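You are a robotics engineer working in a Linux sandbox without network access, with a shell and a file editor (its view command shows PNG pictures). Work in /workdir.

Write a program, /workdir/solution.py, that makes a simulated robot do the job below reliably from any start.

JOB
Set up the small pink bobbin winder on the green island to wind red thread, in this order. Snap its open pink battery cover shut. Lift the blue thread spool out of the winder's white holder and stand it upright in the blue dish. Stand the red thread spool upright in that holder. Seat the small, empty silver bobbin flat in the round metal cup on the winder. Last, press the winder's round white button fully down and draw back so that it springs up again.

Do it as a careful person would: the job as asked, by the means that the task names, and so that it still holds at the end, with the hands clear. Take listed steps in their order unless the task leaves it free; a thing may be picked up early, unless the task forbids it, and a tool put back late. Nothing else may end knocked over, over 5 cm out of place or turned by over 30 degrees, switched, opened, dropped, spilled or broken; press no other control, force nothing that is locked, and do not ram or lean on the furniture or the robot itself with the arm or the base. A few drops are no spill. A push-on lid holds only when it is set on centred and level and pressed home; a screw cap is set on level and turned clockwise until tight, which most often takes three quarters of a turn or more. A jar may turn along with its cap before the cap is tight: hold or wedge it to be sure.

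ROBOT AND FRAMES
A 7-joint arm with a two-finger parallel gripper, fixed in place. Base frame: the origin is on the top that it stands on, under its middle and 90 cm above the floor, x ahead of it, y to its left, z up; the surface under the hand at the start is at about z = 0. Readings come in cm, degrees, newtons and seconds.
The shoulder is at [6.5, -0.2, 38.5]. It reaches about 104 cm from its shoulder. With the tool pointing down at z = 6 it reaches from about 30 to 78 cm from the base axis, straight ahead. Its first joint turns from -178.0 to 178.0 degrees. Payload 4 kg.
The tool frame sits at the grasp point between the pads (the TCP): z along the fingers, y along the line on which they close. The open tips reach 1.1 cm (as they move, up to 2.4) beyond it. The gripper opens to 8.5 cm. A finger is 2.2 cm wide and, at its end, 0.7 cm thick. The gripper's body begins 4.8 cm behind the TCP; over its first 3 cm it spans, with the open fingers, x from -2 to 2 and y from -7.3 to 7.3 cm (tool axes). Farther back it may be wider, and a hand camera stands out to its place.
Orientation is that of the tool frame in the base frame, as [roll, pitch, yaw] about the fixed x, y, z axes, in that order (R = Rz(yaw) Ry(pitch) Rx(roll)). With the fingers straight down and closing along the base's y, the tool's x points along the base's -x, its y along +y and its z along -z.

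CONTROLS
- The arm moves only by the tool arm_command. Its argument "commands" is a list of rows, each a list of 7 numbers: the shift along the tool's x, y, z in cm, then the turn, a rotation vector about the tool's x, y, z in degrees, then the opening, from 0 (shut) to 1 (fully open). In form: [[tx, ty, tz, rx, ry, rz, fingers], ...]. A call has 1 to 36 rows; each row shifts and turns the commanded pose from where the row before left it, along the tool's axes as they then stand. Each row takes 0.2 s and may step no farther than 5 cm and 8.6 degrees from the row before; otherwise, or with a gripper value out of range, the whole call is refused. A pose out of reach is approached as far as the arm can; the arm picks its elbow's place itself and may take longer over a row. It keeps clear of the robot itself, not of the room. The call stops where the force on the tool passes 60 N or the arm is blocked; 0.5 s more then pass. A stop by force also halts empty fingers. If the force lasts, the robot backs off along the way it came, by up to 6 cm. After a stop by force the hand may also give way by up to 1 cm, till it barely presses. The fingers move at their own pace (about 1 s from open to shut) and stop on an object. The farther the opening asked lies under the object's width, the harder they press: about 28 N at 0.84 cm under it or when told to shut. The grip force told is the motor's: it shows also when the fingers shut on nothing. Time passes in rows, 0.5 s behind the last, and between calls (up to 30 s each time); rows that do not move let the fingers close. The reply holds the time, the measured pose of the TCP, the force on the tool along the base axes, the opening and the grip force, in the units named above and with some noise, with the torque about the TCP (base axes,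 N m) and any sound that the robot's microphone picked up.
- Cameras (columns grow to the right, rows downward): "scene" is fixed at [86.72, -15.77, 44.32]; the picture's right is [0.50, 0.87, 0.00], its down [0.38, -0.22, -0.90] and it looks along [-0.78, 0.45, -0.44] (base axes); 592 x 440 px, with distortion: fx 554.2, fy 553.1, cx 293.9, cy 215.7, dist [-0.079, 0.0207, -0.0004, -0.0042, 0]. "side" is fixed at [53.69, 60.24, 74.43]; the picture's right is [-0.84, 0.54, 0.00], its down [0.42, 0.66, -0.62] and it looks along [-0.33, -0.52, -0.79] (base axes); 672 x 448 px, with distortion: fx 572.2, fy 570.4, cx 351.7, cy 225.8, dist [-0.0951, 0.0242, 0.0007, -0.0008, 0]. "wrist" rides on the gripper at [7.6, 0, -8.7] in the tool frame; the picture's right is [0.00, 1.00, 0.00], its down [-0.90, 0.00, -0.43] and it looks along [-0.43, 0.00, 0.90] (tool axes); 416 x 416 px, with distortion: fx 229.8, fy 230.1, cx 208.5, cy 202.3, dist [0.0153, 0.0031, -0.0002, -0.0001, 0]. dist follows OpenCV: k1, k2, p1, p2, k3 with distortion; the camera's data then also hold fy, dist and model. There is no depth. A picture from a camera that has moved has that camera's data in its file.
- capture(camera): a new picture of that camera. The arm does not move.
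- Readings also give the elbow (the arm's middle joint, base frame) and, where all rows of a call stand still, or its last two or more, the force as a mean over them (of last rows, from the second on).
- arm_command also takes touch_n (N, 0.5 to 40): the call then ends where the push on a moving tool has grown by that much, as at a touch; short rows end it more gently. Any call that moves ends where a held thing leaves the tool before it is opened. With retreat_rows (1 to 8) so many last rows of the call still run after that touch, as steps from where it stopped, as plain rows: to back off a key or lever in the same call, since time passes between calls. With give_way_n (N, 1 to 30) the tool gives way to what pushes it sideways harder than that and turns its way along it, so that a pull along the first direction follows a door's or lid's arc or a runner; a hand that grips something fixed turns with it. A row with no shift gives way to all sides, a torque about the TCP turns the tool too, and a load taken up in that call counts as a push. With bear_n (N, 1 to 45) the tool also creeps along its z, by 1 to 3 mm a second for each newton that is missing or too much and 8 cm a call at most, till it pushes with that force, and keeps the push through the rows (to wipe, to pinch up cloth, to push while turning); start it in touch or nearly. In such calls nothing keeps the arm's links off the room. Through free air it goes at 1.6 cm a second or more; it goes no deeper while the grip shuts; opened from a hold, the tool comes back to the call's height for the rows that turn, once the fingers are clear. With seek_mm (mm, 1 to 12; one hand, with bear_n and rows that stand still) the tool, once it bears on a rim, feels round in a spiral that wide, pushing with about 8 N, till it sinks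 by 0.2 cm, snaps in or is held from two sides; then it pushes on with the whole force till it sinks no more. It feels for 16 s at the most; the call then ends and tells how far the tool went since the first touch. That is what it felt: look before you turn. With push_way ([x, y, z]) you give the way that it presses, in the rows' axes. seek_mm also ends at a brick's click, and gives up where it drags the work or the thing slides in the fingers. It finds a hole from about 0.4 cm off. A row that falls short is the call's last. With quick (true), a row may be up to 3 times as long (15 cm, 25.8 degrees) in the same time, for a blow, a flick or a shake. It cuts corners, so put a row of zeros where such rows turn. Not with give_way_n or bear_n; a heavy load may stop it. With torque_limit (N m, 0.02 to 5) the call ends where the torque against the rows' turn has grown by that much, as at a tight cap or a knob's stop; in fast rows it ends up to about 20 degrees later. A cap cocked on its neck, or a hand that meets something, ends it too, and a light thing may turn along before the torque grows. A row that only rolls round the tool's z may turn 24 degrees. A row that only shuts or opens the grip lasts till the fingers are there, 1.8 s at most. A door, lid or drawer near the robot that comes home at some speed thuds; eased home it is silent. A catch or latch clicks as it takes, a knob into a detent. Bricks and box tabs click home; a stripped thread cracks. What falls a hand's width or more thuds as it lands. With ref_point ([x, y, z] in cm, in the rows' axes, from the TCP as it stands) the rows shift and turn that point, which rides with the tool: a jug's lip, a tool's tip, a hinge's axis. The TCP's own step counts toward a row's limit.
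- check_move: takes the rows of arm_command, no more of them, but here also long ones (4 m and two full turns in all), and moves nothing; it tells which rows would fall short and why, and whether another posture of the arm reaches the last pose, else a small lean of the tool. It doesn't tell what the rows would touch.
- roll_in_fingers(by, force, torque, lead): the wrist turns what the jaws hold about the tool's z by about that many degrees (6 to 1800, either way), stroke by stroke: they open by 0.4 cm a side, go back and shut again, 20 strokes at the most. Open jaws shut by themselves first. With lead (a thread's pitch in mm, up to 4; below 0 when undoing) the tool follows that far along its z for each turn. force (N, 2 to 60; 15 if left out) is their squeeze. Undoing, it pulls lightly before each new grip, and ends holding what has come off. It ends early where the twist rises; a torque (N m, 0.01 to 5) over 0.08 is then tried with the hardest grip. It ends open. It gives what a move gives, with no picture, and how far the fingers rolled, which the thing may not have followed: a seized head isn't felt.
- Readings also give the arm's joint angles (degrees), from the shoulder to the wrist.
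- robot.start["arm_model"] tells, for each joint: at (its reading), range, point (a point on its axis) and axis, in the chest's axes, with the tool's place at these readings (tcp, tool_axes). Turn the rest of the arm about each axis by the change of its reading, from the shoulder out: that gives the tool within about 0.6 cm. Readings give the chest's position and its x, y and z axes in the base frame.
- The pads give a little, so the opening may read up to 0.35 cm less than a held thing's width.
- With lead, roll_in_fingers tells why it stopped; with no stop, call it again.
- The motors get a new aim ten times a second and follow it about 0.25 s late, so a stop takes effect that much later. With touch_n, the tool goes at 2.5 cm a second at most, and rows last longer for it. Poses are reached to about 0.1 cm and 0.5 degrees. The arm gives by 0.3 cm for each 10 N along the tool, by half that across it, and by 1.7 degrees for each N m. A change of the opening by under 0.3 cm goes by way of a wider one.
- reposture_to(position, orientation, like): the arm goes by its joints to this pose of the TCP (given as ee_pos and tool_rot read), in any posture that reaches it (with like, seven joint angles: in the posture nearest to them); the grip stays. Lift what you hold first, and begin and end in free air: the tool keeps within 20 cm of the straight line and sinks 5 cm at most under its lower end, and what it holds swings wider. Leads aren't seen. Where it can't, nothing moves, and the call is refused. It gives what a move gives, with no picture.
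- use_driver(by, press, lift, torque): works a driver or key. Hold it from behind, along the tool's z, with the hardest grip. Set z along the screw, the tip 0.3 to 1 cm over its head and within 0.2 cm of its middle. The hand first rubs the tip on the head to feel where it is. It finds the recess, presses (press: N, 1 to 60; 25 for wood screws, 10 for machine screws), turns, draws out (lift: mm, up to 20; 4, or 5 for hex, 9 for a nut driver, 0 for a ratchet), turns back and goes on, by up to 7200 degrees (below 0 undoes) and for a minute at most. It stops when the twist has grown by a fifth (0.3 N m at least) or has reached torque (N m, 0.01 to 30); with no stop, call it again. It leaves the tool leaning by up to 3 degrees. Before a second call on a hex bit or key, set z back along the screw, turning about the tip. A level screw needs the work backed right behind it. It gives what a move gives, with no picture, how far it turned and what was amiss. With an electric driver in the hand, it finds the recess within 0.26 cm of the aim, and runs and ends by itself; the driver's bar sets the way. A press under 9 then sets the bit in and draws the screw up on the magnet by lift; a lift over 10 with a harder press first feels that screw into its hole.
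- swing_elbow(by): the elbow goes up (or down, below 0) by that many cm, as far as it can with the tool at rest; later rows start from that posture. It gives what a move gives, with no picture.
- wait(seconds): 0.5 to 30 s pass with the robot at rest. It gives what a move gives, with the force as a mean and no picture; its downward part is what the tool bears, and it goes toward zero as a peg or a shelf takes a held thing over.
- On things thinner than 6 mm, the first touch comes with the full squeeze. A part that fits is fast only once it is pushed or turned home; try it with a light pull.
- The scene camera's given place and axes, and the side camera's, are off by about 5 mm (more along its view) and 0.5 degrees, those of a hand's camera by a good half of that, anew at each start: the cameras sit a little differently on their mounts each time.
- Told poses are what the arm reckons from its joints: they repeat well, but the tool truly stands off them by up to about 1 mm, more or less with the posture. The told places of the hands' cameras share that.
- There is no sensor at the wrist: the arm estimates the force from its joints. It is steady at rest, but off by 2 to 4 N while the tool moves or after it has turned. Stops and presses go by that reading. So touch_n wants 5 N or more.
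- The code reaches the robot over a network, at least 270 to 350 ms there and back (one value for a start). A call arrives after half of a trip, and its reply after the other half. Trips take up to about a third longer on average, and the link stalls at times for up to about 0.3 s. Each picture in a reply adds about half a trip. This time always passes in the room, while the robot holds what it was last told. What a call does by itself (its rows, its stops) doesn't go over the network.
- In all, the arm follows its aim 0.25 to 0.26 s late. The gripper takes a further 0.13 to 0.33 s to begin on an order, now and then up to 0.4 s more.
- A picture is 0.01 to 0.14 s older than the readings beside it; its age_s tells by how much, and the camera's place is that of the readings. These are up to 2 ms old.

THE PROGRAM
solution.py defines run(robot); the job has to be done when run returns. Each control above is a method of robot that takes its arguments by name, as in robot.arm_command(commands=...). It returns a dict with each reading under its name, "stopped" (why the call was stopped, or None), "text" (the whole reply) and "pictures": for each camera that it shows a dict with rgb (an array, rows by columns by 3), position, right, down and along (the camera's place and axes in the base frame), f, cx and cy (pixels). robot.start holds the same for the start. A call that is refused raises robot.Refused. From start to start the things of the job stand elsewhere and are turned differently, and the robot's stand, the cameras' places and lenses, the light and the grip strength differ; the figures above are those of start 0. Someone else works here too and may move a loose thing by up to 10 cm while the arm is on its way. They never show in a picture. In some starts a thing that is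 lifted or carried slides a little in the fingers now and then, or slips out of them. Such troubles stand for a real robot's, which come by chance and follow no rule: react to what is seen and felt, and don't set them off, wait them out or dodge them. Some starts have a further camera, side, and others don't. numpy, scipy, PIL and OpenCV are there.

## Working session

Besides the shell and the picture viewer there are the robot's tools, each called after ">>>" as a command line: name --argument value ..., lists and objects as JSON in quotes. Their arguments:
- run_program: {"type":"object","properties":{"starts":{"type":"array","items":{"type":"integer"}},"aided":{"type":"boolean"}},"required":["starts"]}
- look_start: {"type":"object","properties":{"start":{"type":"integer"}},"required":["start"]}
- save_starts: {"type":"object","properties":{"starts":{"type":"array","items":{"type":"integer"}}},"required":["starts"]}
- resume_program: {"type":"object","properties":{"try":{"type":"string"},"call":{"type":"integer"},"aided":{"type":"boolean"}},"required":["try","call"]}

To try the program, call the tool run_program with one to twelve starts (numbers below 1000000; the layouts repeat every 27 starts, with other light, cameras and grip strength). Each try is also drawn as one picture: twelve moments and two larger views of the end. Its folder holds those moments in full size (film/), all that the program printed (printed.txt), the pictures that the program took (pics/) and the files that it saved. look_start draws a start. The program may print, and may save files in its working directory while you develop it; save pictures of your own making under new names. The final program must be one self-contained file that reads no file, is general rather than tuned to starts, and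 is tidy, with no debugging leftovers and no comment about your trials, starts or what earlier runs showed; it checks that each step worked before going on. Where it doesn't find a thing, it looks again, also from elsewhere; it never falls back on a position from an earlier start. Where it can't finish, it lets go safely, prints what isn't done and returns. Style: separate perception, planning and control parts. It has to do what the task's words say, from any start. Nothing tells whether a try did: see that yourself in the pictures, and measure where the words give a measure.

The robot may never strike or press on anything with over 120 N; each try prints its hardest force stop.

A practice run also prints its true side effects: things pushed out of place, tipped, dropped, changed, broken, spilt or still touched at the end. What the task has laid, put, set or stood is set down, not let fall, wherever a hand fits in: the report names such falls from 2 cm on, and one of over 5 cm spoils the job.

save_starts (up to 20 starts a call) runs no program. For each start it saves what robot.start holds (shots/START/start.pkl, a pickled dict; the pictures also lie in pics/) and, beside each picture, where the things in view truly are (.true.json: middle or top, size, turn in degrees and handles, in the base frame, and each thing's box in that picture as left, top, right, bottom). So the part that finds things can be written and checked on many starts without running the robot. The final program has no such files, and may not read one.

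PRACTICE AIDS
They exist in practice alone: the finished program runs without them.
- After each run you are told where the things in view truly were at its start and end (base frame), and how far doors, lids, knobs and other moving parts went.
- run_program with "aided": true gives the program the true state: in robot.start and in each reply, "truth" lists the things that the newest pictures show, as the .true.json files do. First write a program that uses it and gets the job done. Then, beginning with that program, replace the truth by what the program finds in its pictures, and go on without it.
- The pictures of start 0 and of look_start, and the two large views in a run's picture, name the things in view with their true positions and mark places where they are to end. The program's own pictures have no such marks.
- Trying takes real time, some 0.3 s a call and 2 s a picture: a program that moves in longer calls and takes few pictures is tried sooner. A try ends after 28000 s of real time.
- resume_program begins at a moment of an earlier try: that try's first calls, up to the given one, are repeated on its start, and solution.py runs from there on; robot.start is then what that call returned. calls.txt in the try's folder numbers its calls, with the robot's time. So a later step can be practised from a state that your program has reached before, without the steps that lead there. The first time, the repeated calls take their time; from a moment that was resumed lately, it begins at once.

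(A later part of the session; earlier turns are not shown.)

```bash
cd /workdir; cat > solution.py <<'E'
import numpy as np, pickle, time
from scipy.spatial.transform import Rotation as Rot
def show(tag,r):
    print('==',tag,{k:v for k,v in r.items() if k not in('pictures','text','truth')}, list(r.get('pictures',{}) or {}))
    print('   TEXT',repr(r['text']))
def run(robot):
    print([a for a in dir(robot) if not a.startswith('_')])
    s=robot.start
    t=time.time()
    r=robot.arm_command(commands=[[0,-4,0,0,0,0,1]]*5); show('move',r); print(time.time()-t)
    r=robot.arm_command(commands=[[0,0,0,0,0,0,1]]*2); show('still',r); print(time.time()-t)
    r=robot.capture(camera='wrist'); show('cap',r); print(time.time()-t)
    r=robot.check_move(commands=[[-20,0,10,0,0,0,1],[0,0,0,0,0,170,1],[0,0,0,0,0,170,1]]); print(r)
    r=robot.check_move(commands=[[5,0,20,0,0,0,1]]); print(r)
    r=robot.arm_command(commands=[[-4,0,0,0,0,20,0.5]]*2) if 0 else robot.arm_command(commands=[[-4,0,0,0,0,0,1]]*5+[[0,0,0,0,0,20,0.5]]*3); show('roll',r)
    r=robot.wait(seconds=0.5); show('wait',r)
    r=robot.arm_command(commands=[[0,0,0,0,0,0,0]]); show('shut',r)
    r=robot.capture(camera='wrist'); show('cap',r); print(time.time()-t)
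E
```

```text
(no output)
```

>>> run_program --starts '[0]'

```text
start 0: the program ran to its end; ended at 10 s after 9 calls; force stops 0; side effects: none; picture: runs/003_start0/film.png
truly, at the start (base frame, cm): winder battery cover middle [44.7, 15.4, 7.2], turned to 90.0 degrees (shut 0.0, open 90.0); thread spool middle [41.2, 13.9, 6.1], turned 0.0 degrees; button dish middle [27.2, 30.8, 1.8], turned 161.0 degrees; thread spool middle [53.5, 17.2, 2.5], turned 162.0 degrees; winder spool holder top [41.2, 13.9, 3.6], turned 90.0 degrees; empty bobbin middle [24.8, 16.0, 0.6], turned 166.0 degrees; inside of the winder spindle top [41.2, 22.9, 4.1], turned 90.0 degrees; winder button middle [45.4, 23.2, 3.9], slid to -0.0 (shut 0.0, open 0.3); winder spindle middle [41.2, 22.9, 4.1], turned to 0.0 degrees (shut 0.0, open 360.0); bobbin winder middle [43.0, 18.4, 3.0], turned 90.0 degrees; rechargeable battery middle [45.6, 15.5, 4.3], turned 90.0 degrees; winder battery bay spring middle [45.6, 12.8, 4.3], slid to 0.17 (shut 0.0, open 0.3)
truly, at the end (base frame, cm): winder battery cover middle [44.7, 15.4, 7.2], turned to 90.0 degrees (shut 0.0, open 90.0); thread spool middle [41.2, 13.9, 6.1], turned 0.0 degrees; button dish middle [27.2, 30.8, 1.8], turned 161.0 degrees; thread spool middle [53.5, 17.2, 2.5], turned 162.0 degrees; winder spool holder top [41.2, 13.9, 3.6], turned 90.0 degrees; empty bobbin middle [24.8, 16.0, 0.6], turned 166.0 degrees; inside of the winder spindle top [41.2, 22.9, 4.1], turned 90.0 degrees; winder button middle [45.4, 23.2, 3.9], slid to -0.0 (shut 0.0, open 0.3); winder spindle middle [41.2, 22.9, 4.1], turned to 0.0 degrees (shut 0.0, open 360.0); rechargeable battery middle [45.6, 15.5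, 4.3], turned 90.0 degrees; winder battery bay spring middle [45.6, 12.8, 4.3], slid to 0.17 (shut 0.0, open 0.3); bobbin winder middle [43.0, 18.4, 3.0], turned 90.0 degrees; heat press switch middle [68.6, 13.9, 15.9], turned to -0.0 degrees (shut 0.0, open 50.0); coat button middle [30.0, -0.6, 0.2], turned 0.0 degrees; heat press dial middle [68.6, 19.1, 5.5], turned to 0.0 degrees (shut 0.0, open 180.0); heat press plug middle [59.5, -15.8, 12.7], turned 180.0 degrees
truly, parts that move: winder battery cover turns from 0 (shut) to 90 (open) degrees: 90 at the start, 90 to 90 on the way, 90 at the end; winder button slides from 0 (shut) to 3 (open) mm: -0 at the start, -0 to -0 on the way, -0 at the end; winder spindle turns from 0 (shut) to 360 (open) degrees: 0 at the start, 0 to 0 on the way, 0 at the end; winder battery bay spring slides from 0 (shut) to 3 (open) mm: 1.7 at the start, 1.7 to 1.7 on the way, 1.7 at the end; heat press switch turns from 0 (shut) to 50 (open) degrees: -0 at the start, -0 to -0 on the way, -0 at the end; heat press dial turns from 0 (shut) to 180 (open) degrees: 0 at the start, 0 to 0 on the way, 0 at the end
22], "joints allow a turn about the tool's z of": [340.0, -160.0], 'chest position': [0.01, 0.0, 38.48], 'chest axes': [[1.0, 0.0, 0.0], [0.0, 1.0, 0.0], [0.0, 0.0, 1.0]]} []
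   TEXT "t: 6.7\nee_pos: [37.3, 19.28, 26.7]\ntool_rot: [-180.0, -0.3, 119.7]\nwrist_force: [0.7, 1.5, -2.9]\nwrist_torque: [-0.5, 0.06, 0.15]\nopening: 4.28\ngrasp_force: 0.2\njoint angles: [67.5, 22.5, 48.1, 114.4, -21.5, 52.1, 111.7]\nelbow: [13.0, 15.02, 77.22]\njoints allow a turn about the tool's z of: [340.0, -160.0]\nchest position: [0.01, 0.0, 38.48]\nchest axes: [[1.0, 0.0, 0.0], [0.0, 1.0, 0.0], [0.0, 0.0, 1.0]]"
== wait {'stopped': None, 't': 8.0, 'ee_pos': [37.31, 19.27, 26.71], 'tool_rot': [180.0, -0.2, 120.0], 'wrist_force': [1.2, 0.9, -3.1], 'mean force': [0.87, 0.99, -3.19], 'wrist_torque': [-0.41, 0.09, 0.11], 'opening': 4.28, 'grasp_force': 0.1, 'joint angles': [67.3, 22.5, 47.9, 114.3, -21.4, 52.2, 111.9], 'elbow': [13.1, 15.0, 77.19], 'chest position': [0.01, 0.0, 38.48], 'chest axes': [[1.0, 0.0, 0.0], [0.0, 1.0, 0.0], [0.0, 0.0, 1.0]]} []
   TEXT 't: 8.0\nee_pos: [37.31, 19.27, 26.71]\ntool_rot: [180.0, -0.2, 120.0]\nwrist_force: [1.2, 0.9, -3.1]\nmean force: [0.87, 0.99, -3.19]\nwrist_torque: [-0.41, 0.09, 0.11]\nopening: 4.28\ngrasp_force: 0.1\njoint angles: [67.3, 22.5, 47.9, 114.3, -21.4, 52.2, 111.9]\nelbow: [13.1, 15.0, 77.19]\nchest position: [0.01, 0.0, 38.48]\nchest axes: [[1.0, 0.0, 0.0], [0.0, 1.0, 0.0], [0.0, 0.0, 1.0]]'
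== shut {'stopped': None, 't': 9.6, 'ee_pos': [37.31, 19.27, 26.7], 'tool_rot': [180.0, -0.2, 120.0], 'wrist_force': [0.9, 1.0, -3.1], 'mean force': [1.0, 0.94, -3.16], 'wrist_torque': [-0.42, 0.02, 0.11], 'opening': 0.0, 'grasp_force': 21.4, 'joint angles': [67.3, 22.5, 47.9, 114.3, -21.4, 52.2, 111.9], 'elbow': [13.1, 15.0, 77.19], "joints allow a turn about the tool's z of": [340.0, -160.0], 'chest position': [0.01, 0.0, 38.48], 'chest axes': [[1.0, 0.0, 0.0], [0.0, 1.0, 0.0], [0.0, 0.0, 1.0]]} []
   TEXT "t: 9.6\nee_pos: [37.31, 19.27, 26.7]\ntool_rot: [180.0, -0.2, 120.0]\nwrist_force: [0.9, 1.0, -3.1]\nmean force: [1.0, 0.94, -3.16]\nwrist_torque: [-0.42, 0.02, 0.11]\nopening: 0.0\ngrasp_force: 21.4\njoint angles: [67.3, 22.5, 47.9, 114.3, -21.4, 52.2, 111.9]\nelbow: [13.1, 15.0, 77.19]\njoints allow a turn about the tool's z of: [340.0, -160.0]\nchest position: [0.01, 0.0, 38.48]\nchest axes: [[1.0, 0.0, 0.0], [0.0, 1.0, 0.0], [0.0, 0.0, 1.0]]"
== cap {'stopped': None, 'taken': ''} ['wrist']
   TEXT 'taken'
11.232655763626099
```

```bash
cd /workdir; ls runs/003_start0 runs/003_start0/*/; cat runs/003_start0/calls.txt | cut -c1-200; grep -v TEXT runs/003_start0/printed.txt | head -8 | cut -c1-1100; cat runs/003_start0/pics/*.json
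```

```text
runs/003_start0:
calls.txt
film
film.png
pics
printed.txt
solution.py

runs/003_start0/film/:
00_0s.png
01_0s.png
02_0s.png
03_7s.png
04_7s.png
05_7s.png
06_7s.png
07_7s.png
08_7s.png
09_10s.png
10_10s.png
11_10s.png

runs/003_start0/pics/:
000_scene.json
000_scene.png
000_side.json
000_side.png
000_wrist.json
000_wrist.png
003_wrist.json
003_wrist.png
010_wrist.json
010_wrist.png
1 1.7 s arm_command
2 2.9 s arm_command
3 3.2 s capture
4 3.7 s check_move
5 4.0 s check_move
6 6.7 s arm_command
7 8.0 s wait
8 9.6 s arm_command
9 9.9 s capture
['Refused', 'start']
== move {'stopped': None, 't': 1.7, 'ee_pos': [17.3, 19.24, 26.68], 'tool_rot': [179.7, 0.0, 180.0], 'wrist_force': [1.9, 1.5, 0.9], 'wrist_torque': [-0.24, 0.33, 0.01], 'opening': 8.51, 'grasp_force': 0.0, 'joint angles': [49.5, 1.2, -9.7, 135.6, 0.1, 42.9, 120.7], 'elbow': [6.9, 0.3, 80.6], "joints allow a turn about the tool's z of": [290.0, -50.0], 'chest position': [0.01, 0.0, 38.48], 'chest axes': [[1.0, 0.0, 0.0], [0.0, 1.0, 0.0], [0.0, 0.0, 1.0]]} []
1.6403791904449463
== still {'stopped': None, 't': 2.9, 'ee_pos': [17.25, 19.32, 26.73], 'tool_rot': [180.0, 0.0, -180.0], 'wrist_force': [1.6, 1.2, 0.7], 'mean force': [1.76, 1.36, 0.79], 'wrist_torque': [-0.19, 0.27, 0.02], 'opening': 8.51, 'grasp_force': 0.0, 'joint angles': [49.8, 1.4, -9.8, 135.3, 0.4, 43.3, 120.2], 'elbow': [7.0, 0.29, 80.53], "joints allow a turn about the tool's z of": [290.0, -50.0], 'chest position': [0.01, 0.0, 38.48], 'chest axes': [[1.0, 0.0, 0.0], [0.0, 1.0, 0.0], [0.0, 0.0, 1.0]]} []
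2.6784121990203857
== cap {'stopped': None, 'taken': ''} ['wrist']
3.838430404663086
{'stopped': None, 'text': 'every row is in reach', 'every row is in reach': '', 'pictures': {}}
{"position": [86.72, -15.77, 44.32], "right": [0.5004, 0.8658, 0.0], "down": [0.3769, -0.2178, -0.9003], "along": [-0.7795, 0.4505, -0.4353], "f": 554.2, "cx": 293.9, "cy": 215.7, "fy": 553.1, "dist": [-0.079, 0.0207, -0.0004, -0.0042, 0], "model": "radial", "age_s": 0.111}{"position": [53.69, 60.24, 74.43], "right": [-0.8413, 0.5406, 0.0], "down": [0.425, 0.6615, -0.6179], "along": [-0.334, -0.5198, -0.7863], "f": 572.2, "cx": 351.7, "cy": 225.8, "fy": 570.4, "dist": [-0.0951, 0.0242, 0.0007, -0.0008, 0], "model": "radial", "age_s": 0.114}{"position": [9.68, 39.24, 35.44], "right": [0.0005, 1.0, -0.0013], "down": [0.903, 0.0001, 0.4296], "along": [0.4296, -0.0013, -0.903], "f": 229.8, "cx": 208.5, "cy": 202.3, "fy": 230.1, "dist": [0.0153, 0.0031, -0.0002, -0.0001, 0], "model": "radial", "age_s": 0.053}{"position": [9.68, 19.27, 35.42], "right": [0.0006, 1.0, -0.0012], "down": [0.9031, 0.0, 0.4295], "along": [0.4295, -0.0014, -0.9031], "f": 229.8, "cx": 208.5, "cy": 202.3, "fy": 230.1, "dist": [0.0153, 0.0031, -0.0002, -0.0001, 0], "model": "radial", "age_s": 0.031}{"position": [33.53, 25.83, 35.44], "right": [0.8661, 0.4998, -0.002], "down": [0.4526, -0.7828, 0.4271], "along": [0.2119, -0.3708, -0.9042], "f": 229.8, "cx": 208.5, "cy": 202.3, "fy": 230.1, "dist": [0.0153, 0.0031, -0.0002, -0.0001, 0], "model": "radial", "age_s": 0.032}
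```

```bash
cd /workdir; cat > solution.py <<'E'
import numpy as np, pickle, time
from scipy.spatial.transform import Rotation as Rot
def down(yaw):
    return Rot.from_euler('xyz',[180,0,yaw],degrees=True)
class Arm:
    def __init__(s,robot):
        s.robot=robot; s.grip=1.0; s.note(robot.start,True)
    def note(s,r,sync=False):
        s.r=r; s.pos=np.array(r['ee_pos']); s.rot=Rot.from_euler('xyz',r['tool_rot'],degrees=True)
        if sync or r['stopped'] or np.linalg.norm(s.pos-s.p)>1.5: s.p,s.R=s.pos,s.rot
    def path(s,poses,step=3.0,turn=8.0,still=1,tag='',**kw):
        rows=[];p,R=s.p,s.R
        for q,Q in poses:
            q=np.array(q,float); rv=(R.inv()*Q).as_rotvec()
            n=max(1,int(np.ceil(max(np.linalg.norm(q-p)/step,np.degrees(np.linalg.norm(rv))/turn))))
            for i in range(n):
                rows.append([*R.inv().apply((q-p)/n),*np.degrees(rv/n),s.grip]); R=R*Rot.from_rotvec(rv/n)
            p=q
        rows+=[[0]*6+[s.grip]]*still
        s.p,s.R=p,R
        for i in range(0,len(rows),36):
            r=s.robot.arm_command(commands=[[float(x) for x in w] for w in rows[i:i+36]],**kw)
            if r['stopped']: break
        print(tag,'want',np.round(p,2),{k:v for k,v in r.items() if k not in('pictures','text','truth','chest position','chest axes','elbow','wrist_torque',"joints allow a turn about the tool's z of")})
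        s.note(r); return r
    def go(s,q,Q=None,**kw): return s.path([(q,Q if Q is not None else s.R)],**kw)
    def fingers(s,w,tag='grip'):
        s.grip=w/8.5; return s.path([],still=1,tag=tag)
    def shot(s,c='wrist'):
        r=s.robot.capture(camera=c)
        print('  shot',[(t['name'],t.get('centre'),t.get('now',t.get('tilt'))) for t in r.get('truth',[]) if t['name'] in('thread spool','empty bobbin','winder battery cover','winder button','bobbin winder')])
def run(robot):
    T={}
    for t in robot.start['truth']:
        n=t['name']
        if n=='thread spool': n='blue' if t['centre'][2]>4 else 'red'
        T[n]=t
    ax=np.array(T['winder battery cover']['axis']); v=-ax; u=np.array([v[1],-v[0],0]); z=np.array([0,0,1.])
    c=np.array(T['winder battery cover']['pivot'])-1.4*u+3*v; c[2]=0
    yaw=np.degrees(np.arctan2(u[1],u[0]))
    W=lambda a,b,h: c+a*u+b*v+h*z
    A=Arm(robot); R=down(yaw+180)
    A.go(W(0,0,22),R,still=2); A.shot()
    A.go(W(2,0,14),R,still=2); A.shot()
    A.go(W(0,2,14),down(yaw+270),still=2); A.shot()
    A.go(W(0,-2,14),down(yaw+100),still=2); A.shot()
    A.fingers(0)
    # finger length
    A.go(W(-12,0,14),R); A.go(W(-12,0,3.5))
    A.go(W(-12,0,1.5),step=0.1,touch_n=5,tag='table'); A.shot()
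    A.go(W(-12,0,14))
    L=2.4
    A.go(W(-0.3,-1.3,14),R); A.go(W(-0.3,-1.3,7.2+L)); A.shot()
    for a in (0,30,50,70,80):
        a=np.radians(a)
        A.go(W(1.4+2.0*np.sin(a)-1.1,-1.3,5.45+2.0*np.cos(a)+L),step=0.3,tag='arc'); A.shot('side')
    A.go(W(3.0,-3,7+L),step=1); 
    A.go(W(3.0,-3,4.5+L),step=0.1,touch_n=12,tag='press'); A.shot('side'); A.shot()
    A.go(W(3,-3,15)); A.shot()
    def pick(p,h,w,tag):
        A.fingers(w+2.2); A.go([*p[:2],15],still=2); A.shot(); A.go([*p[:2],h],step=1.5,still=2); A.shot()
        A.fingers(0,tag); A.fingers(0,tag); A.go([*p[:2],15],step=2,still=2); A.shot()
    def place(p,h,w,tag):
        A.go([*p[:2],15],still=2); A.shot(); A.go([*p[:2],h+1.2],step=1.5,still=2); A.shot()
        A.go([*p[:2],h-1.0],step=0.1,touch_n=5,tag=tag); A.shot('side'); A.fingers(w+1.5); A.go([*p[:2],15],step=1.5,still=2); A.shot()
    pick(W(-1.8,-4.5,0),8.3,2.9,'blue')
    place(T['button dish']['centre'],5.3,2.9,'dish')
    pick(T['red']['centre'],4.8,2.9,'red')
    place(W(-1.8,-4.5,0),8.4,2.9,'holder')
    pick(T['empty bobbin']['centre'],2.95,2.0,'bobbin')
    place(W(-1.8,4.5,0),7.05,2.0,'cup')
    A.fingers(0)
    A.go(W(2.4,4.8,10)); A.go(W(2.4,4.8,7.2)); A.go(W(2.4,4.8,5.4),step=0.1,touch_n=12,tag='button'); A.shot('side')
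    A.go(W(2.4,4.8,15)); A.fingers(8.5); A.shot()
E
```

```text
(no output)
```

>>> run_program --starts '[0]' --aided true

```text
start 0: the program ran to its end; ended at 155 s after 95 calls; force stops 0; side effects: none; picture: runs/004_start0/film.png
truly, at the start (base frame, cm): winder battery cover middle [44.7, 15.4, 7.2], turned to 90.0 degrees (shut 0.0, open 90.0); thread spool middle [41.2, 13.9, 6.1], turned 0.0 degrees; button dish middle [27.2, 30.8, 1.8], turned 161.0 degrees; thread spool middle [53.5, 17.2, 2.5], turned 162.0 degrees; winder spool holder top [41.2, 13.9, 3.6], turned 90.0 degrees; empty bobbin middle [24.8, 16.0, 0.6], turned 166.0 degrees; inside of the winder spindle top [41.2, 22.9, 4.1], turned 90.0 degrees; winder button middle [45.4, 23.2, 3.9], slid to -0.0 (shut 0.0, open 0.3); winder spindle middle [41.2, 22.9, 4.1], turned to 0.0 degrees (shut 0.0, open 360.0); bobbin winder middle [43.0, 18.4, 3.0], turned 90.0 degrees; rechargeable battery middle [45.6, 15.5, 4.3], turned 90.0 degrees; winder battery bay spring middle [45.6, 12.8, 4.3], slid to 0.17 (shut 0.0, open 0.3)
truly, at the end (base frame, cm): winder battery cover middle [46.3, 15.4, 5.0], turned to -0.0 degrees (shut 0.0, open 90.0); thread spool middle [27.3, 30.8, 2.9], turned 0.0 degrees; button dish middle [27.2, 30.8, 1.8], turned 161.0 degrees; thread spool middle [41.2, 13.9, 6.1], turned 162.0 degrees; winder spool holder top [41.2, 13.9, 3.6], turned 90.0 degrees; empty bobbin middle [41.2, 22.9, 4.7], turned -68.0 degrees; inside of the winder spindle top [41.2, 22.9, 4.1], turned 90.0 degrees; winder button middle [45.4, 23.2, 3.9], slid to -0.0 (shut 0.0, open 0.3); winder spindle middle [41.2, 22.9, 4.1], turned to 4804.7 degrees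 (shut 0.0, open 360.0); bobbin winder middle [43.0, 18.4, 3.0], turned 90.0 degrees; heat press switch middle [68.6, 13.9, 15.9], turned to -0.0 degrees (shut 0.0, open 50.0); heat press dial middle [68.6, 19.1, 5.5], turned to 0.0 degrees (shut 0.0, open 180.0); coat button middle [30.0, -0.6, 0.2], turned 0.0 degrees; heat press cord middle [62.1, -9.5, 2.5]; heat press middle [83.7, 6.5, 8.5], turned -180.0 degrees; heat press plug middle [59.5, -15.8, 12.7], turned 180.0 degrees
truly, parts that move: winder battery cover turns from 0 (shut) to 90 (open) degrees: 90 at the start, -0 to 90 on the way, -0 at the end; winder button slides from 0 (shut) to 3 (open) mm: -0 at the start, -0 to 2.5 on the way, -0 at the end; winder spindle turns from 0 (shut) to 360 (open) degrees: 0 at the start, -2.2 to 4804.7 on the way, 4804.7 at the end; winder battery bay spring slides from 0 (shut) to 3 (open) mm: 1.7 at the start, 1.7 to 1.7 on the way, 1.7 at the end; heat press switch turns from 0 (shut) to 50 (open) degrees: -0 at the start, -0 to -0 on the way, -0 at the end; heat press dial turns from 0 (shut) to 180 (open) degrees: 0 at the start, 0 to 0 on the way, 0 at the end
9], -0.0), ('bobbin winder', [43.0, 18.4, 3.0], 0)]
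grip want [41.2 22.9 15. ] {'stopped': None, 't': 142.5, 'ee_pos': [41.13, 22.84, 15.04], 'tool_rot': [-180.0, 0.0, 180.0], 'wrist_force': [0.5, -0.9, -1.3], 'mean force': [0.64, -1.03, -1.32], 'opening': 0.0, 'grasp_force': 19.9, 'joint angles': [-9.0, 66.9, -77.2, 109.4, 71.4, 71.1, 85.3]}
 want [45.4 23.2 10. ] {'stopped': None, 't': 144.1, 'ee_pos': [45.35, 23.11, 10.0], 'tool_rot': [-180.0, 0.0, 180.0], 'wrist_force': [1.1, -1.1, 0.2], 'opening': 0.0, 'grasp_force': 21.0, 'joint angles': [-8.1, 73.2, -72.5, 103.1, 76.6, 69.7, 90.0]}
 want [45.4 23.2  7.2] {'stopped': None, 't': 145.3, 'ee_pos': [45.32, 23.18, 7.19], 'tool_rot': [-180.0, 0.0, 180.0], 'wrist_force': [1.1, -2.1, -0.1], 'opening': 0.0, 'grasp_force': 20.5, 'joint angles': [-7.3, 75.5, -69.8, 103.2, 79.5, 67.4, 88.8]}
button want [45.4 23.2  5.4] {'stopped': "stopped in row 17: the force on the tool changed by as much as was asked; the commanded pose now lies on the row's line, as far along as the tool got", 't': 149.5, 'ee_pos': [45.44, 23.16, 6.24], 'tool_rot': [-180.0, 0.0, 180.0], 'wrist_force': [-0.5, 1.1, 1.6], 'opening': 0.0, 'grasp_force': 18.0, 'joint angles': [-7.2, 76.7, -69.3, 103.1, 80.8, 67.2, 88.4], 'heard': 'click', 'stopped in row 17': "the force on the tool changed by as much as was asked; the commanded pose now lies on the row's line, as far along as the tool got"}
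  shot [('winder battery cover', [46.3, 15.4, 5.0], -0.0), ('thread spool', [27.3, 30.8, 2.9], 0), ('thread spool', [41.2, 13.9, 6.1], 0), ('empty bobbin', [41.1, 22.9, 4.7], 0), ('winder button', [45.4, 23.2, 3.6], 0.25), ('bobbin winder', [43.0, 18.4, 3.0], 0)]
 want [45.4 23.2 15. ] {'stopped': None, 't': 151.6, 'ee_pos': [45.37, 23.23, 14.94], 'tool_rot': [179.9, 0.0, 180.0], 'wrist_force': [-0.2, -0.1, -1.2], 'opening': 0.0, 'grasp_force': 20.9, 'joint angles': [-9.0, 68.8, -76.6, 102.0, 71.2, 73.3, 92.3]}
grip want [45.4 23.2 15. ] {'stopped': None, 't': 153.9, 'ee_pos': [45.36, 23.24, 14.89], 'tool_rot': [-180.0, 0.0, 180.0], 'wrist_force': [-0.3, -0.5, -1.5], 'mean force': [-0.3, -0.09, -1.01], 'opening': 8.51, 'grasp_force': 0.0, 'joint angles': [-8.9, 68.8, -76.6, 101.9, 71.2, 73.3, 92.3]}
  shot [('winder battery cover', [46.3, 15.4, 5.0], -0.0), ('thread spool', [27.3, 30.8, 2.9], 0), ('thread spool', [41.2, 13.9, 6.1], 0), ('empty bobbin', [41.2, 22.9, 4.7], 0), ('winder button', [45.4, 23.2, 3.9], -0.0), ('bobbin winder', [43.0, 18.4, 3.0], 0)]
```

```bash
cd /workdir; python3 - <<'E'
import re
for l in open('runs/004_start0/printed.txt'):
    l=l.strip()
    if l.startswith('shot'):
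        print('     ',re.sub(r"winder |thread |empty |[\(\)']","",l)[:170]) if 0 else None
        m=re.search(r"cover', \[.*?\], ([-\d.]+)",l); print('      cover',m and m.group(1),end='\n') if m and float(m.group(1))>0.1 else None
        continue
    i=l.index('{'); d=eval(l[i:])
    print(l[:i].replace('want',''),d['t'],d['ee_pos'],'F',d['wrist_force'],d['opening'],d['grasp_force'],(d['stopped'] or '')[:18],d.get('heard',''),[round(a) for a in d['joint angles']][1:5])
E
```

```text
 [43.  18.4 22. ]  3.5 [42.97, 18.38, 22.07] F [-0.7, 0.5, -0.8] 8.51 0.0   [28, -6, 108, 4]
      cover 90.0
 [45.  18.4 14. ]  5.9 [44.99, 18.4, 14.03] F [0.5, -1.0, -0.1] 8.51 0.2   [39, -5, 109, 5]
      cover 90.0
 [43.  20.4 14. ]  10.3 [43.03, 20.43, 14.05] F [2.6, -1.0, 1.1] 8.51 0.1   [78, -88, 109, 80]
      cover 90.0
 [43.  16.4 14. ]  16.5 [42.98, 16.4, 14.05] F [1.1, 1.7, -0.8] 8.51 0.1   [64, -72, 113, 71]
      cover 90.0
grip  [43.  16.4 14. ]  19.4 [42.98, 16.4, 14.03] F [1.0, 1.4, -1.1] 0.0 21.4   [64, -72, 113, 71]
 [31.  18.4 14. ]  22.5 [30.97, 18.45, 14.07] F [1.1, 0.5, -0.6] 0.0 22.0   [67, -82, 130, 77]
 [31.  18.4  3.5]  24.3 [30.87, 18.48, 3.51] F [2.5, -1.0, 0.6] 0.0 21.8   [80, -68, 131, 97]
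table  [31.  18.4  1.5]  28.1 [30.95, 18.43, 2.38] F [-2.1, 0.6, 2.1] 0.0 21.6 stopped in row 14:  [82, -66, 130, 99]
      cover 90.0
 [31.  18.4 14. ]  30.4 [30.96, 18.4, 14.07] F [-2.4, 1.3, -0.1] 0.0 21.4   [67, -82, 130, 77]
 [42.7 17.1 14. ]  32.2 [42.73, 16.98, 14.05] F [-2.1, 0.9, -0.2] 0.0 21.7   [71, -81, 112, 75]
 [42.7 17.1  9.6]  33.7 [42.69, 17.09, 9.61] F [-2.0, 0.0, 0.5] 0.0 21.7   [75, -76, 113, 81]
      cover 90.0
arc  [43.3  17.1   9.85]  35.8 [43.31, 17.06, 9.84] F [-3.0, 0.7, -0.9] 0.0 21.8   [75, -76, 112, 81]
      cover 87.5
arc  [44.3  17.1   9.58]  38.2 [44.33, 17.09, 9.59] F [-2.1, 0.3, -1.7] 0.0 21.7   [75, -76, 110, 81]
      cover 59.7
arc  [44.83 17.1   9.14]  40.3 [44.82, 17.06, 9.17] F [-1.2, 0.6, -1.8] 0.0 21.5   [76, -75, 110, 81]
      cover 42.0
arc  [45.18 17.1   8.53]  42.4 [45.18, 17.07, 8.54] F [-0.4, 1.2, -1.1] 0.0 21.6   [76, -75, 109, 82]
      cover 21.8
arc  [45.27 17.1   8.2 ]  44.4 [45.29, 17.11, 8.16] F [-0.8, 1.2, -0.5] 0.0 21.8   [77, -74, 109, 82]
      cover 10.1
 [46.  15.4  9.4]  46.4 [46.01, 15.3, 9.38] F [-1.0, 2.5, -2.1] 0.0 21.6   [76, -76, 109, 81]
press  [46.  15.4  6.9]  51.7 [46.0, 15.3, 7.79] F [0.0, -2.8, 2.0] 0.0 18.2 stopped in row 22: click [77, -74, 109, 83]
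 [46.  15.4 15. ]  54.3 [46.02, 15.48, 14.93] F [0.0, -1.9, 0.0] 0.0 22.3   [70, -80, 108, 74]
grip  [46.  15.4 15. ]  56.6 [46.01, 15.49, 14.97] F [-0.1, -1.6, 0.7] 5.15 0.2   [70, -80, 108, 74]
 [41.2 13.9 15. ]  58.3 [41.28, 13.96, 14.96] F [-0.1, 0.1, 1.0] 5.15 0.0   [69, -82, 117, 74]
 [41.2 13.9  8.3]  61.0 [41.15, 13.96, 8.28] F [1.8, -0.9, 1.9] 5.15 0.1   [75, -74, 119, 84]
blue  [41.2 13.9  8.3]  63.5 [41.16, 13.95, 8.28] F [1.6, -0.8, 1.8] 2.77 27.7   [75, -74, 119, 84]
blue  [41.2 13.9  8.3]  64.5 [41.16, 13.95, 8.28] F [1.5, -0.7, 1.6] 2.77 27.6   [75, -74, 119, 84]
 [41.2 13.9 15. ]  66.5 [41.17, 13.93, 15.01] F [-1.1, -1.9, -0.6] 2.77 27.8   [68, -81, 117, 74]
 [27.2 30.8 15. ]  69.8 [27.17, 30.82, 15.01] F [0.2, -2.5, 2.7] 2.77 28.5   [66, -79, 118, 73]
 [27.2 30.8  6.5]  72.7 [27.26, 30.82, 6.44] F [0.0, -1.9, 1.2] 2.77 27.7   [74, -69, 119, 86]
dish  [27.2 30.8  4.3]  77.6 [27.23, 30.88, 5.11] F [-1.0, 1.5, 0.9] 2.77 27.2 stopped in row 17:  [76, -68, 119, 88]
grip  [27.23 30.88  5.11]  79.4 [27.23, 30.88, 5.11] F [-0.9, 1.6, 0.2] 4.45 0.1   [76, -68, 119, 88]
 [27.2 30.8 15. ]  82.0 [27.26, 30.72, 14.93] F [-1.0, 1.2, -1.0] 4.45 0.0   [65, -78, 118, 72]
grip  [27.2 30.8 15. ]  84.4 [27.25, 30.72, 14.91] F [-0.9, 0.9, -0.9] 5.15 0.0   [65, -78, 118, 72]
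 [53.5 17.2 15. ]  87.6 [53.52, 17.15, 14.96] F [-0.7, 0.1, -0.6] 5.15 0.2   [72, -78, 92, 72]
 [53.5 17.2  4.8]  90.8 [53.48, 17.1, 4.76] F [-0.1, 0.4, -0.3] 5.15 0.2   [81, -71, 93, 82]
red  [53.5 17.2  4.8]  93.8 [53.49, 17.1, 4.78] F [-0.2, 0.6, -0.1] 2.88 27.7   [81, -71, 93, 82]
red  [53.5 17.2  4.8]  94.9 [53.49, 17.1, 4.78] F [-0.1, 0.4, -0.1] 2.88 27.6   [81, -71, 93, 82]
 [53.5 17.2 15. ]  97.3 [53.48, 17.16, 15.02] F [0.3, -0.5, -1.0] 2.88 27.9   [73, -78, 92, 73]
 [41.2 13.9 15. ]  100.0 [41.17, 13.85, 14.97] F [-1.7, 1.3, -2.0] 2.88 27.2   [68, -80, 117, 74]
 [41.2 13.9  9.6]  102.7 [41.24, 13.92, 9.61] F [-0.5, 1.1, 0.2] 2.88 28.0   [73, -75, 118, 82]
holder  [41.2 13.9  7.4]  107.1 [41.19, 13.9, 8.37] F [-1.5, 0.3, 0.9] 2.88 27.8 stopped in row 15:  [74, -73, 118, 83]
grip  [41.19 13.9   8.37]  109.4 [41.2, 13.9, 8.37] F [-1.5, 0.0, 0.4] 4.45 0.1   [74, -73, 118, 83]
 [41.2 13.9 15. ]  111.6 [41.21, 13.88, 15.01] F [-0.2, -0.3, -1.9] 4.45 0.0   [67, -80, 117, 73]
grip  [41.2 13.9 15. ]  113.9 [41.2, 13.88, 14.99] F [-0.1, -0.2, -1.6] 4.23 0.0   [67, -80, 117, 73]
 [24.8 16.  15. ]  116.3 [24.83, 15.95, 15.02] F [1.2, -1.2, 0.4] 4.23 0.1   [61, -82, 141, 76]
 [24.8  16.    2.95]  119.8 [24.83, 15.95, 2.94] F [-1.0, 0.4, -2.7] 4.23 0.1   [79, -62, 142, 106]
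bobbin  [24.8  16.    2.95]  122.5 [24.84, 15.95, 2.95] F [-0.9, 0.5, -2.8] 1.96 27.6   [79, -62, 142, 106]
bobbin  [24.8  16.    2.95]  123.5 [24.84, 15.95, 2.95] F [-1.0, 0.3, -2.6] 1.96 27.8   [79, -62, 142, 106]
 [24.8 16.  15. ]  126.1 [24.81, 15.97, 15.01] F [-2.8, -0.5, -1.1] 1.96 28.1   [60, -82, 141, 76]
 [41.2 22.9 15. ]  129.0 [41.27, 22.84, 14.99] F [-1.8, -1.3, -1.3] 1.96 28.0   [68, -78, 109, 72]
 [41.2  22.9   8.25]  131.7 [41.22, 22.84, 8.25] F [-1.5, 0.7, -0.1] 1.96 28.0   [74, -71, 111, 80]
cup  [41.2  22.9   6.05]  135.8 [41.24, 22.87, 7.03] F [1.3, -1.2, -0.4] 1.96 27.5 stopped in row 14:  [75, -70, 110, 82]
grip  [41.24 22.87  7.03]  137.9 [41.24, 22.86, 7.03] F [1.5, -1.1, -0.9] 3.53 0.0   [75, -70, 110, 82]
 [41.2 22.9 15. ]  140.3 [41.14, 22.84, 15.05] F [1.0, -0.7, -1.5] 3.53 0.0   [67, -77, 109, 71]
grip  [41.2 22.9 15. ]  142.5 [41.13, 22.84, 15.04] F [0.5, -0.9, -1.3] 0.0 19.9   [67, -77, 109, 71]
 [45.4 23.2 10. ]  144.1 [45.35, 23.11, 10.0] F [1.1, -1.1, 0.2] 0.0 21.0   [73, -72, 103, 77]
 [45.4 23.2  7.2]  145.3 [45.32, 23.18, 7.19] F [1.1, -2.1, -0.1] 0.0 20.5   [76, -70, 103, 80]
button  [45.4 23.2  5.4]  149.5 [45.44, 23.16, 6.24] F [-0.5, 1.1, 1.6] 0.0 18.0 stopped in row 17: click [77, -69, 103, 81]
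 [45.4 23.2 15. ]  151.6 [45.37, 23.23, 14.94] F [-0.2, -0.1, -1.2] 0.0 20.9   [69, -77, 102, 71]
grip  [45.4 23.2 15. ]  153.9 [45.36, 23.24, 14.89] F [-0.3, -0.5, -1.5] 8.51 0.0   [69, -77, 102, 71]
```

View /workdir/runs/004_start0/film.png

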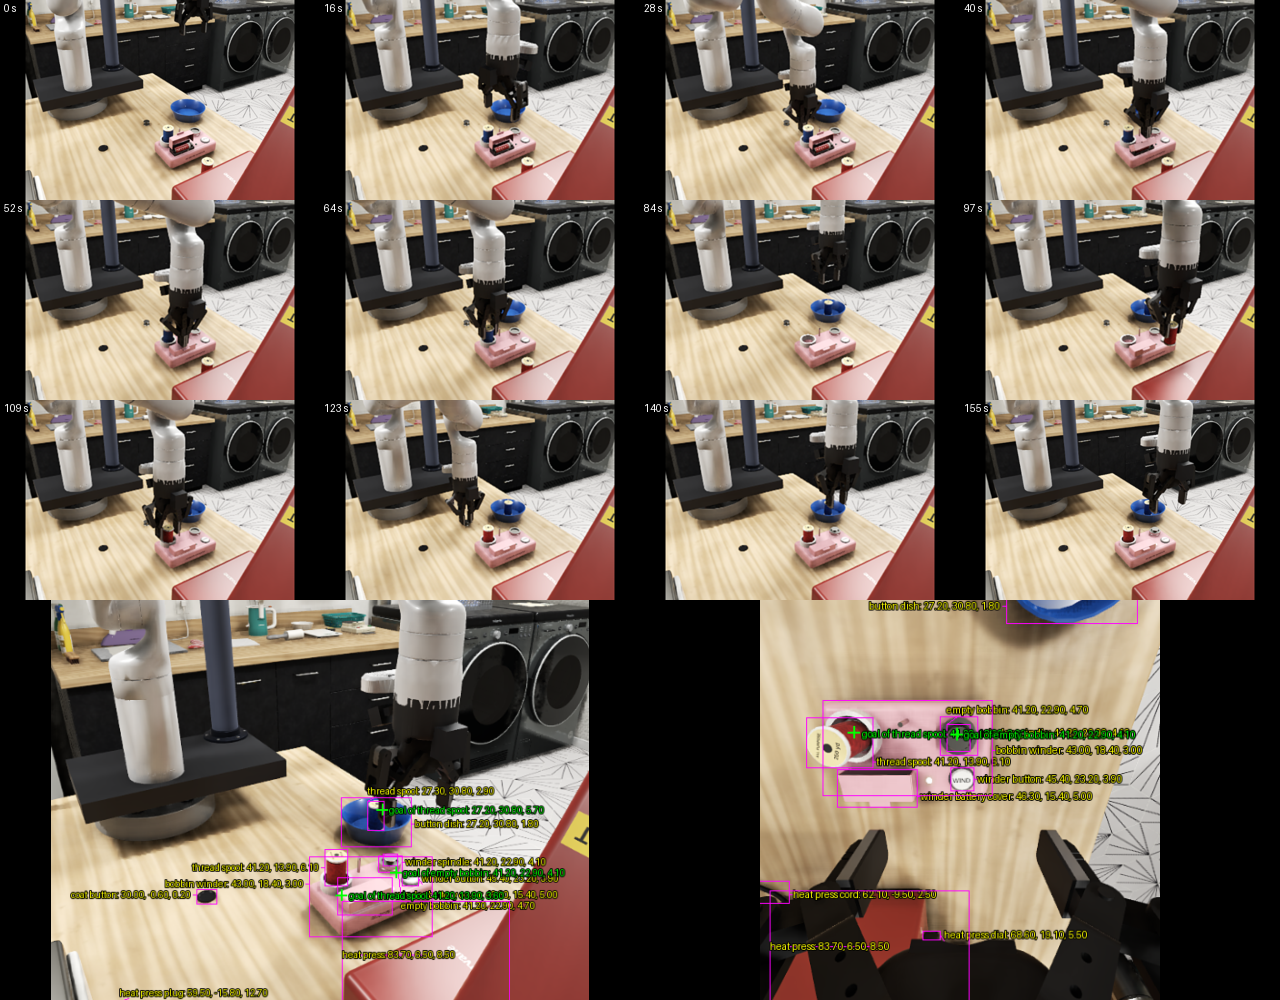

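```bash
cd /workdir; cat > dev/mont.py <<'E'
import sys,glob,os
from PIL import Image,ImageDraw
def mont(files,out,cols=4,scale=1.0,crop=None):
    ims=[]
    for f in files:
        im=Image.open(f).convert('RGB')
        if crop: im=im.crop(crop)
        im=im.resize((int(im.width*scale),int(im.height*scale)),Image.BICUBIC)
        ImageDraw.Draw(im).text((3,3),'/'.join([f.split('/')[-3] if f.count('/')>=2 else '',os.path.basename(f)[:-4]]),fill=(0,255,0)); ims.append(im)
    w=max(i.width for i in ims);h=max(i.height for i in ims)
    W=Image.new('RGB',(cols*w,((len(ims)+cols-1)//cols)*h))
    for j,im in enumerate(ims): W.paste(im,((j%cols)*w,(j//cols)*h))
    W.save(out)
if __name__=='__main__':
    mont(sys.argv[4:],sys.argv[1],int(sys.argv[2]),float(sys.argv[3]))
E
ls runs/004_start0/pics/*wrist.png | wc -l; python3 dev/mont.py dev/a.png 4 1 $(ls runs/004_start0/pics/*wrist.png | sed -n '2,5p;8,15p');python3 dev/mont.py dev/b.png 4 1 $(ls runs/004_start0/pics/*wrist.png | sed -n '16,27p')
```

```text
28
```

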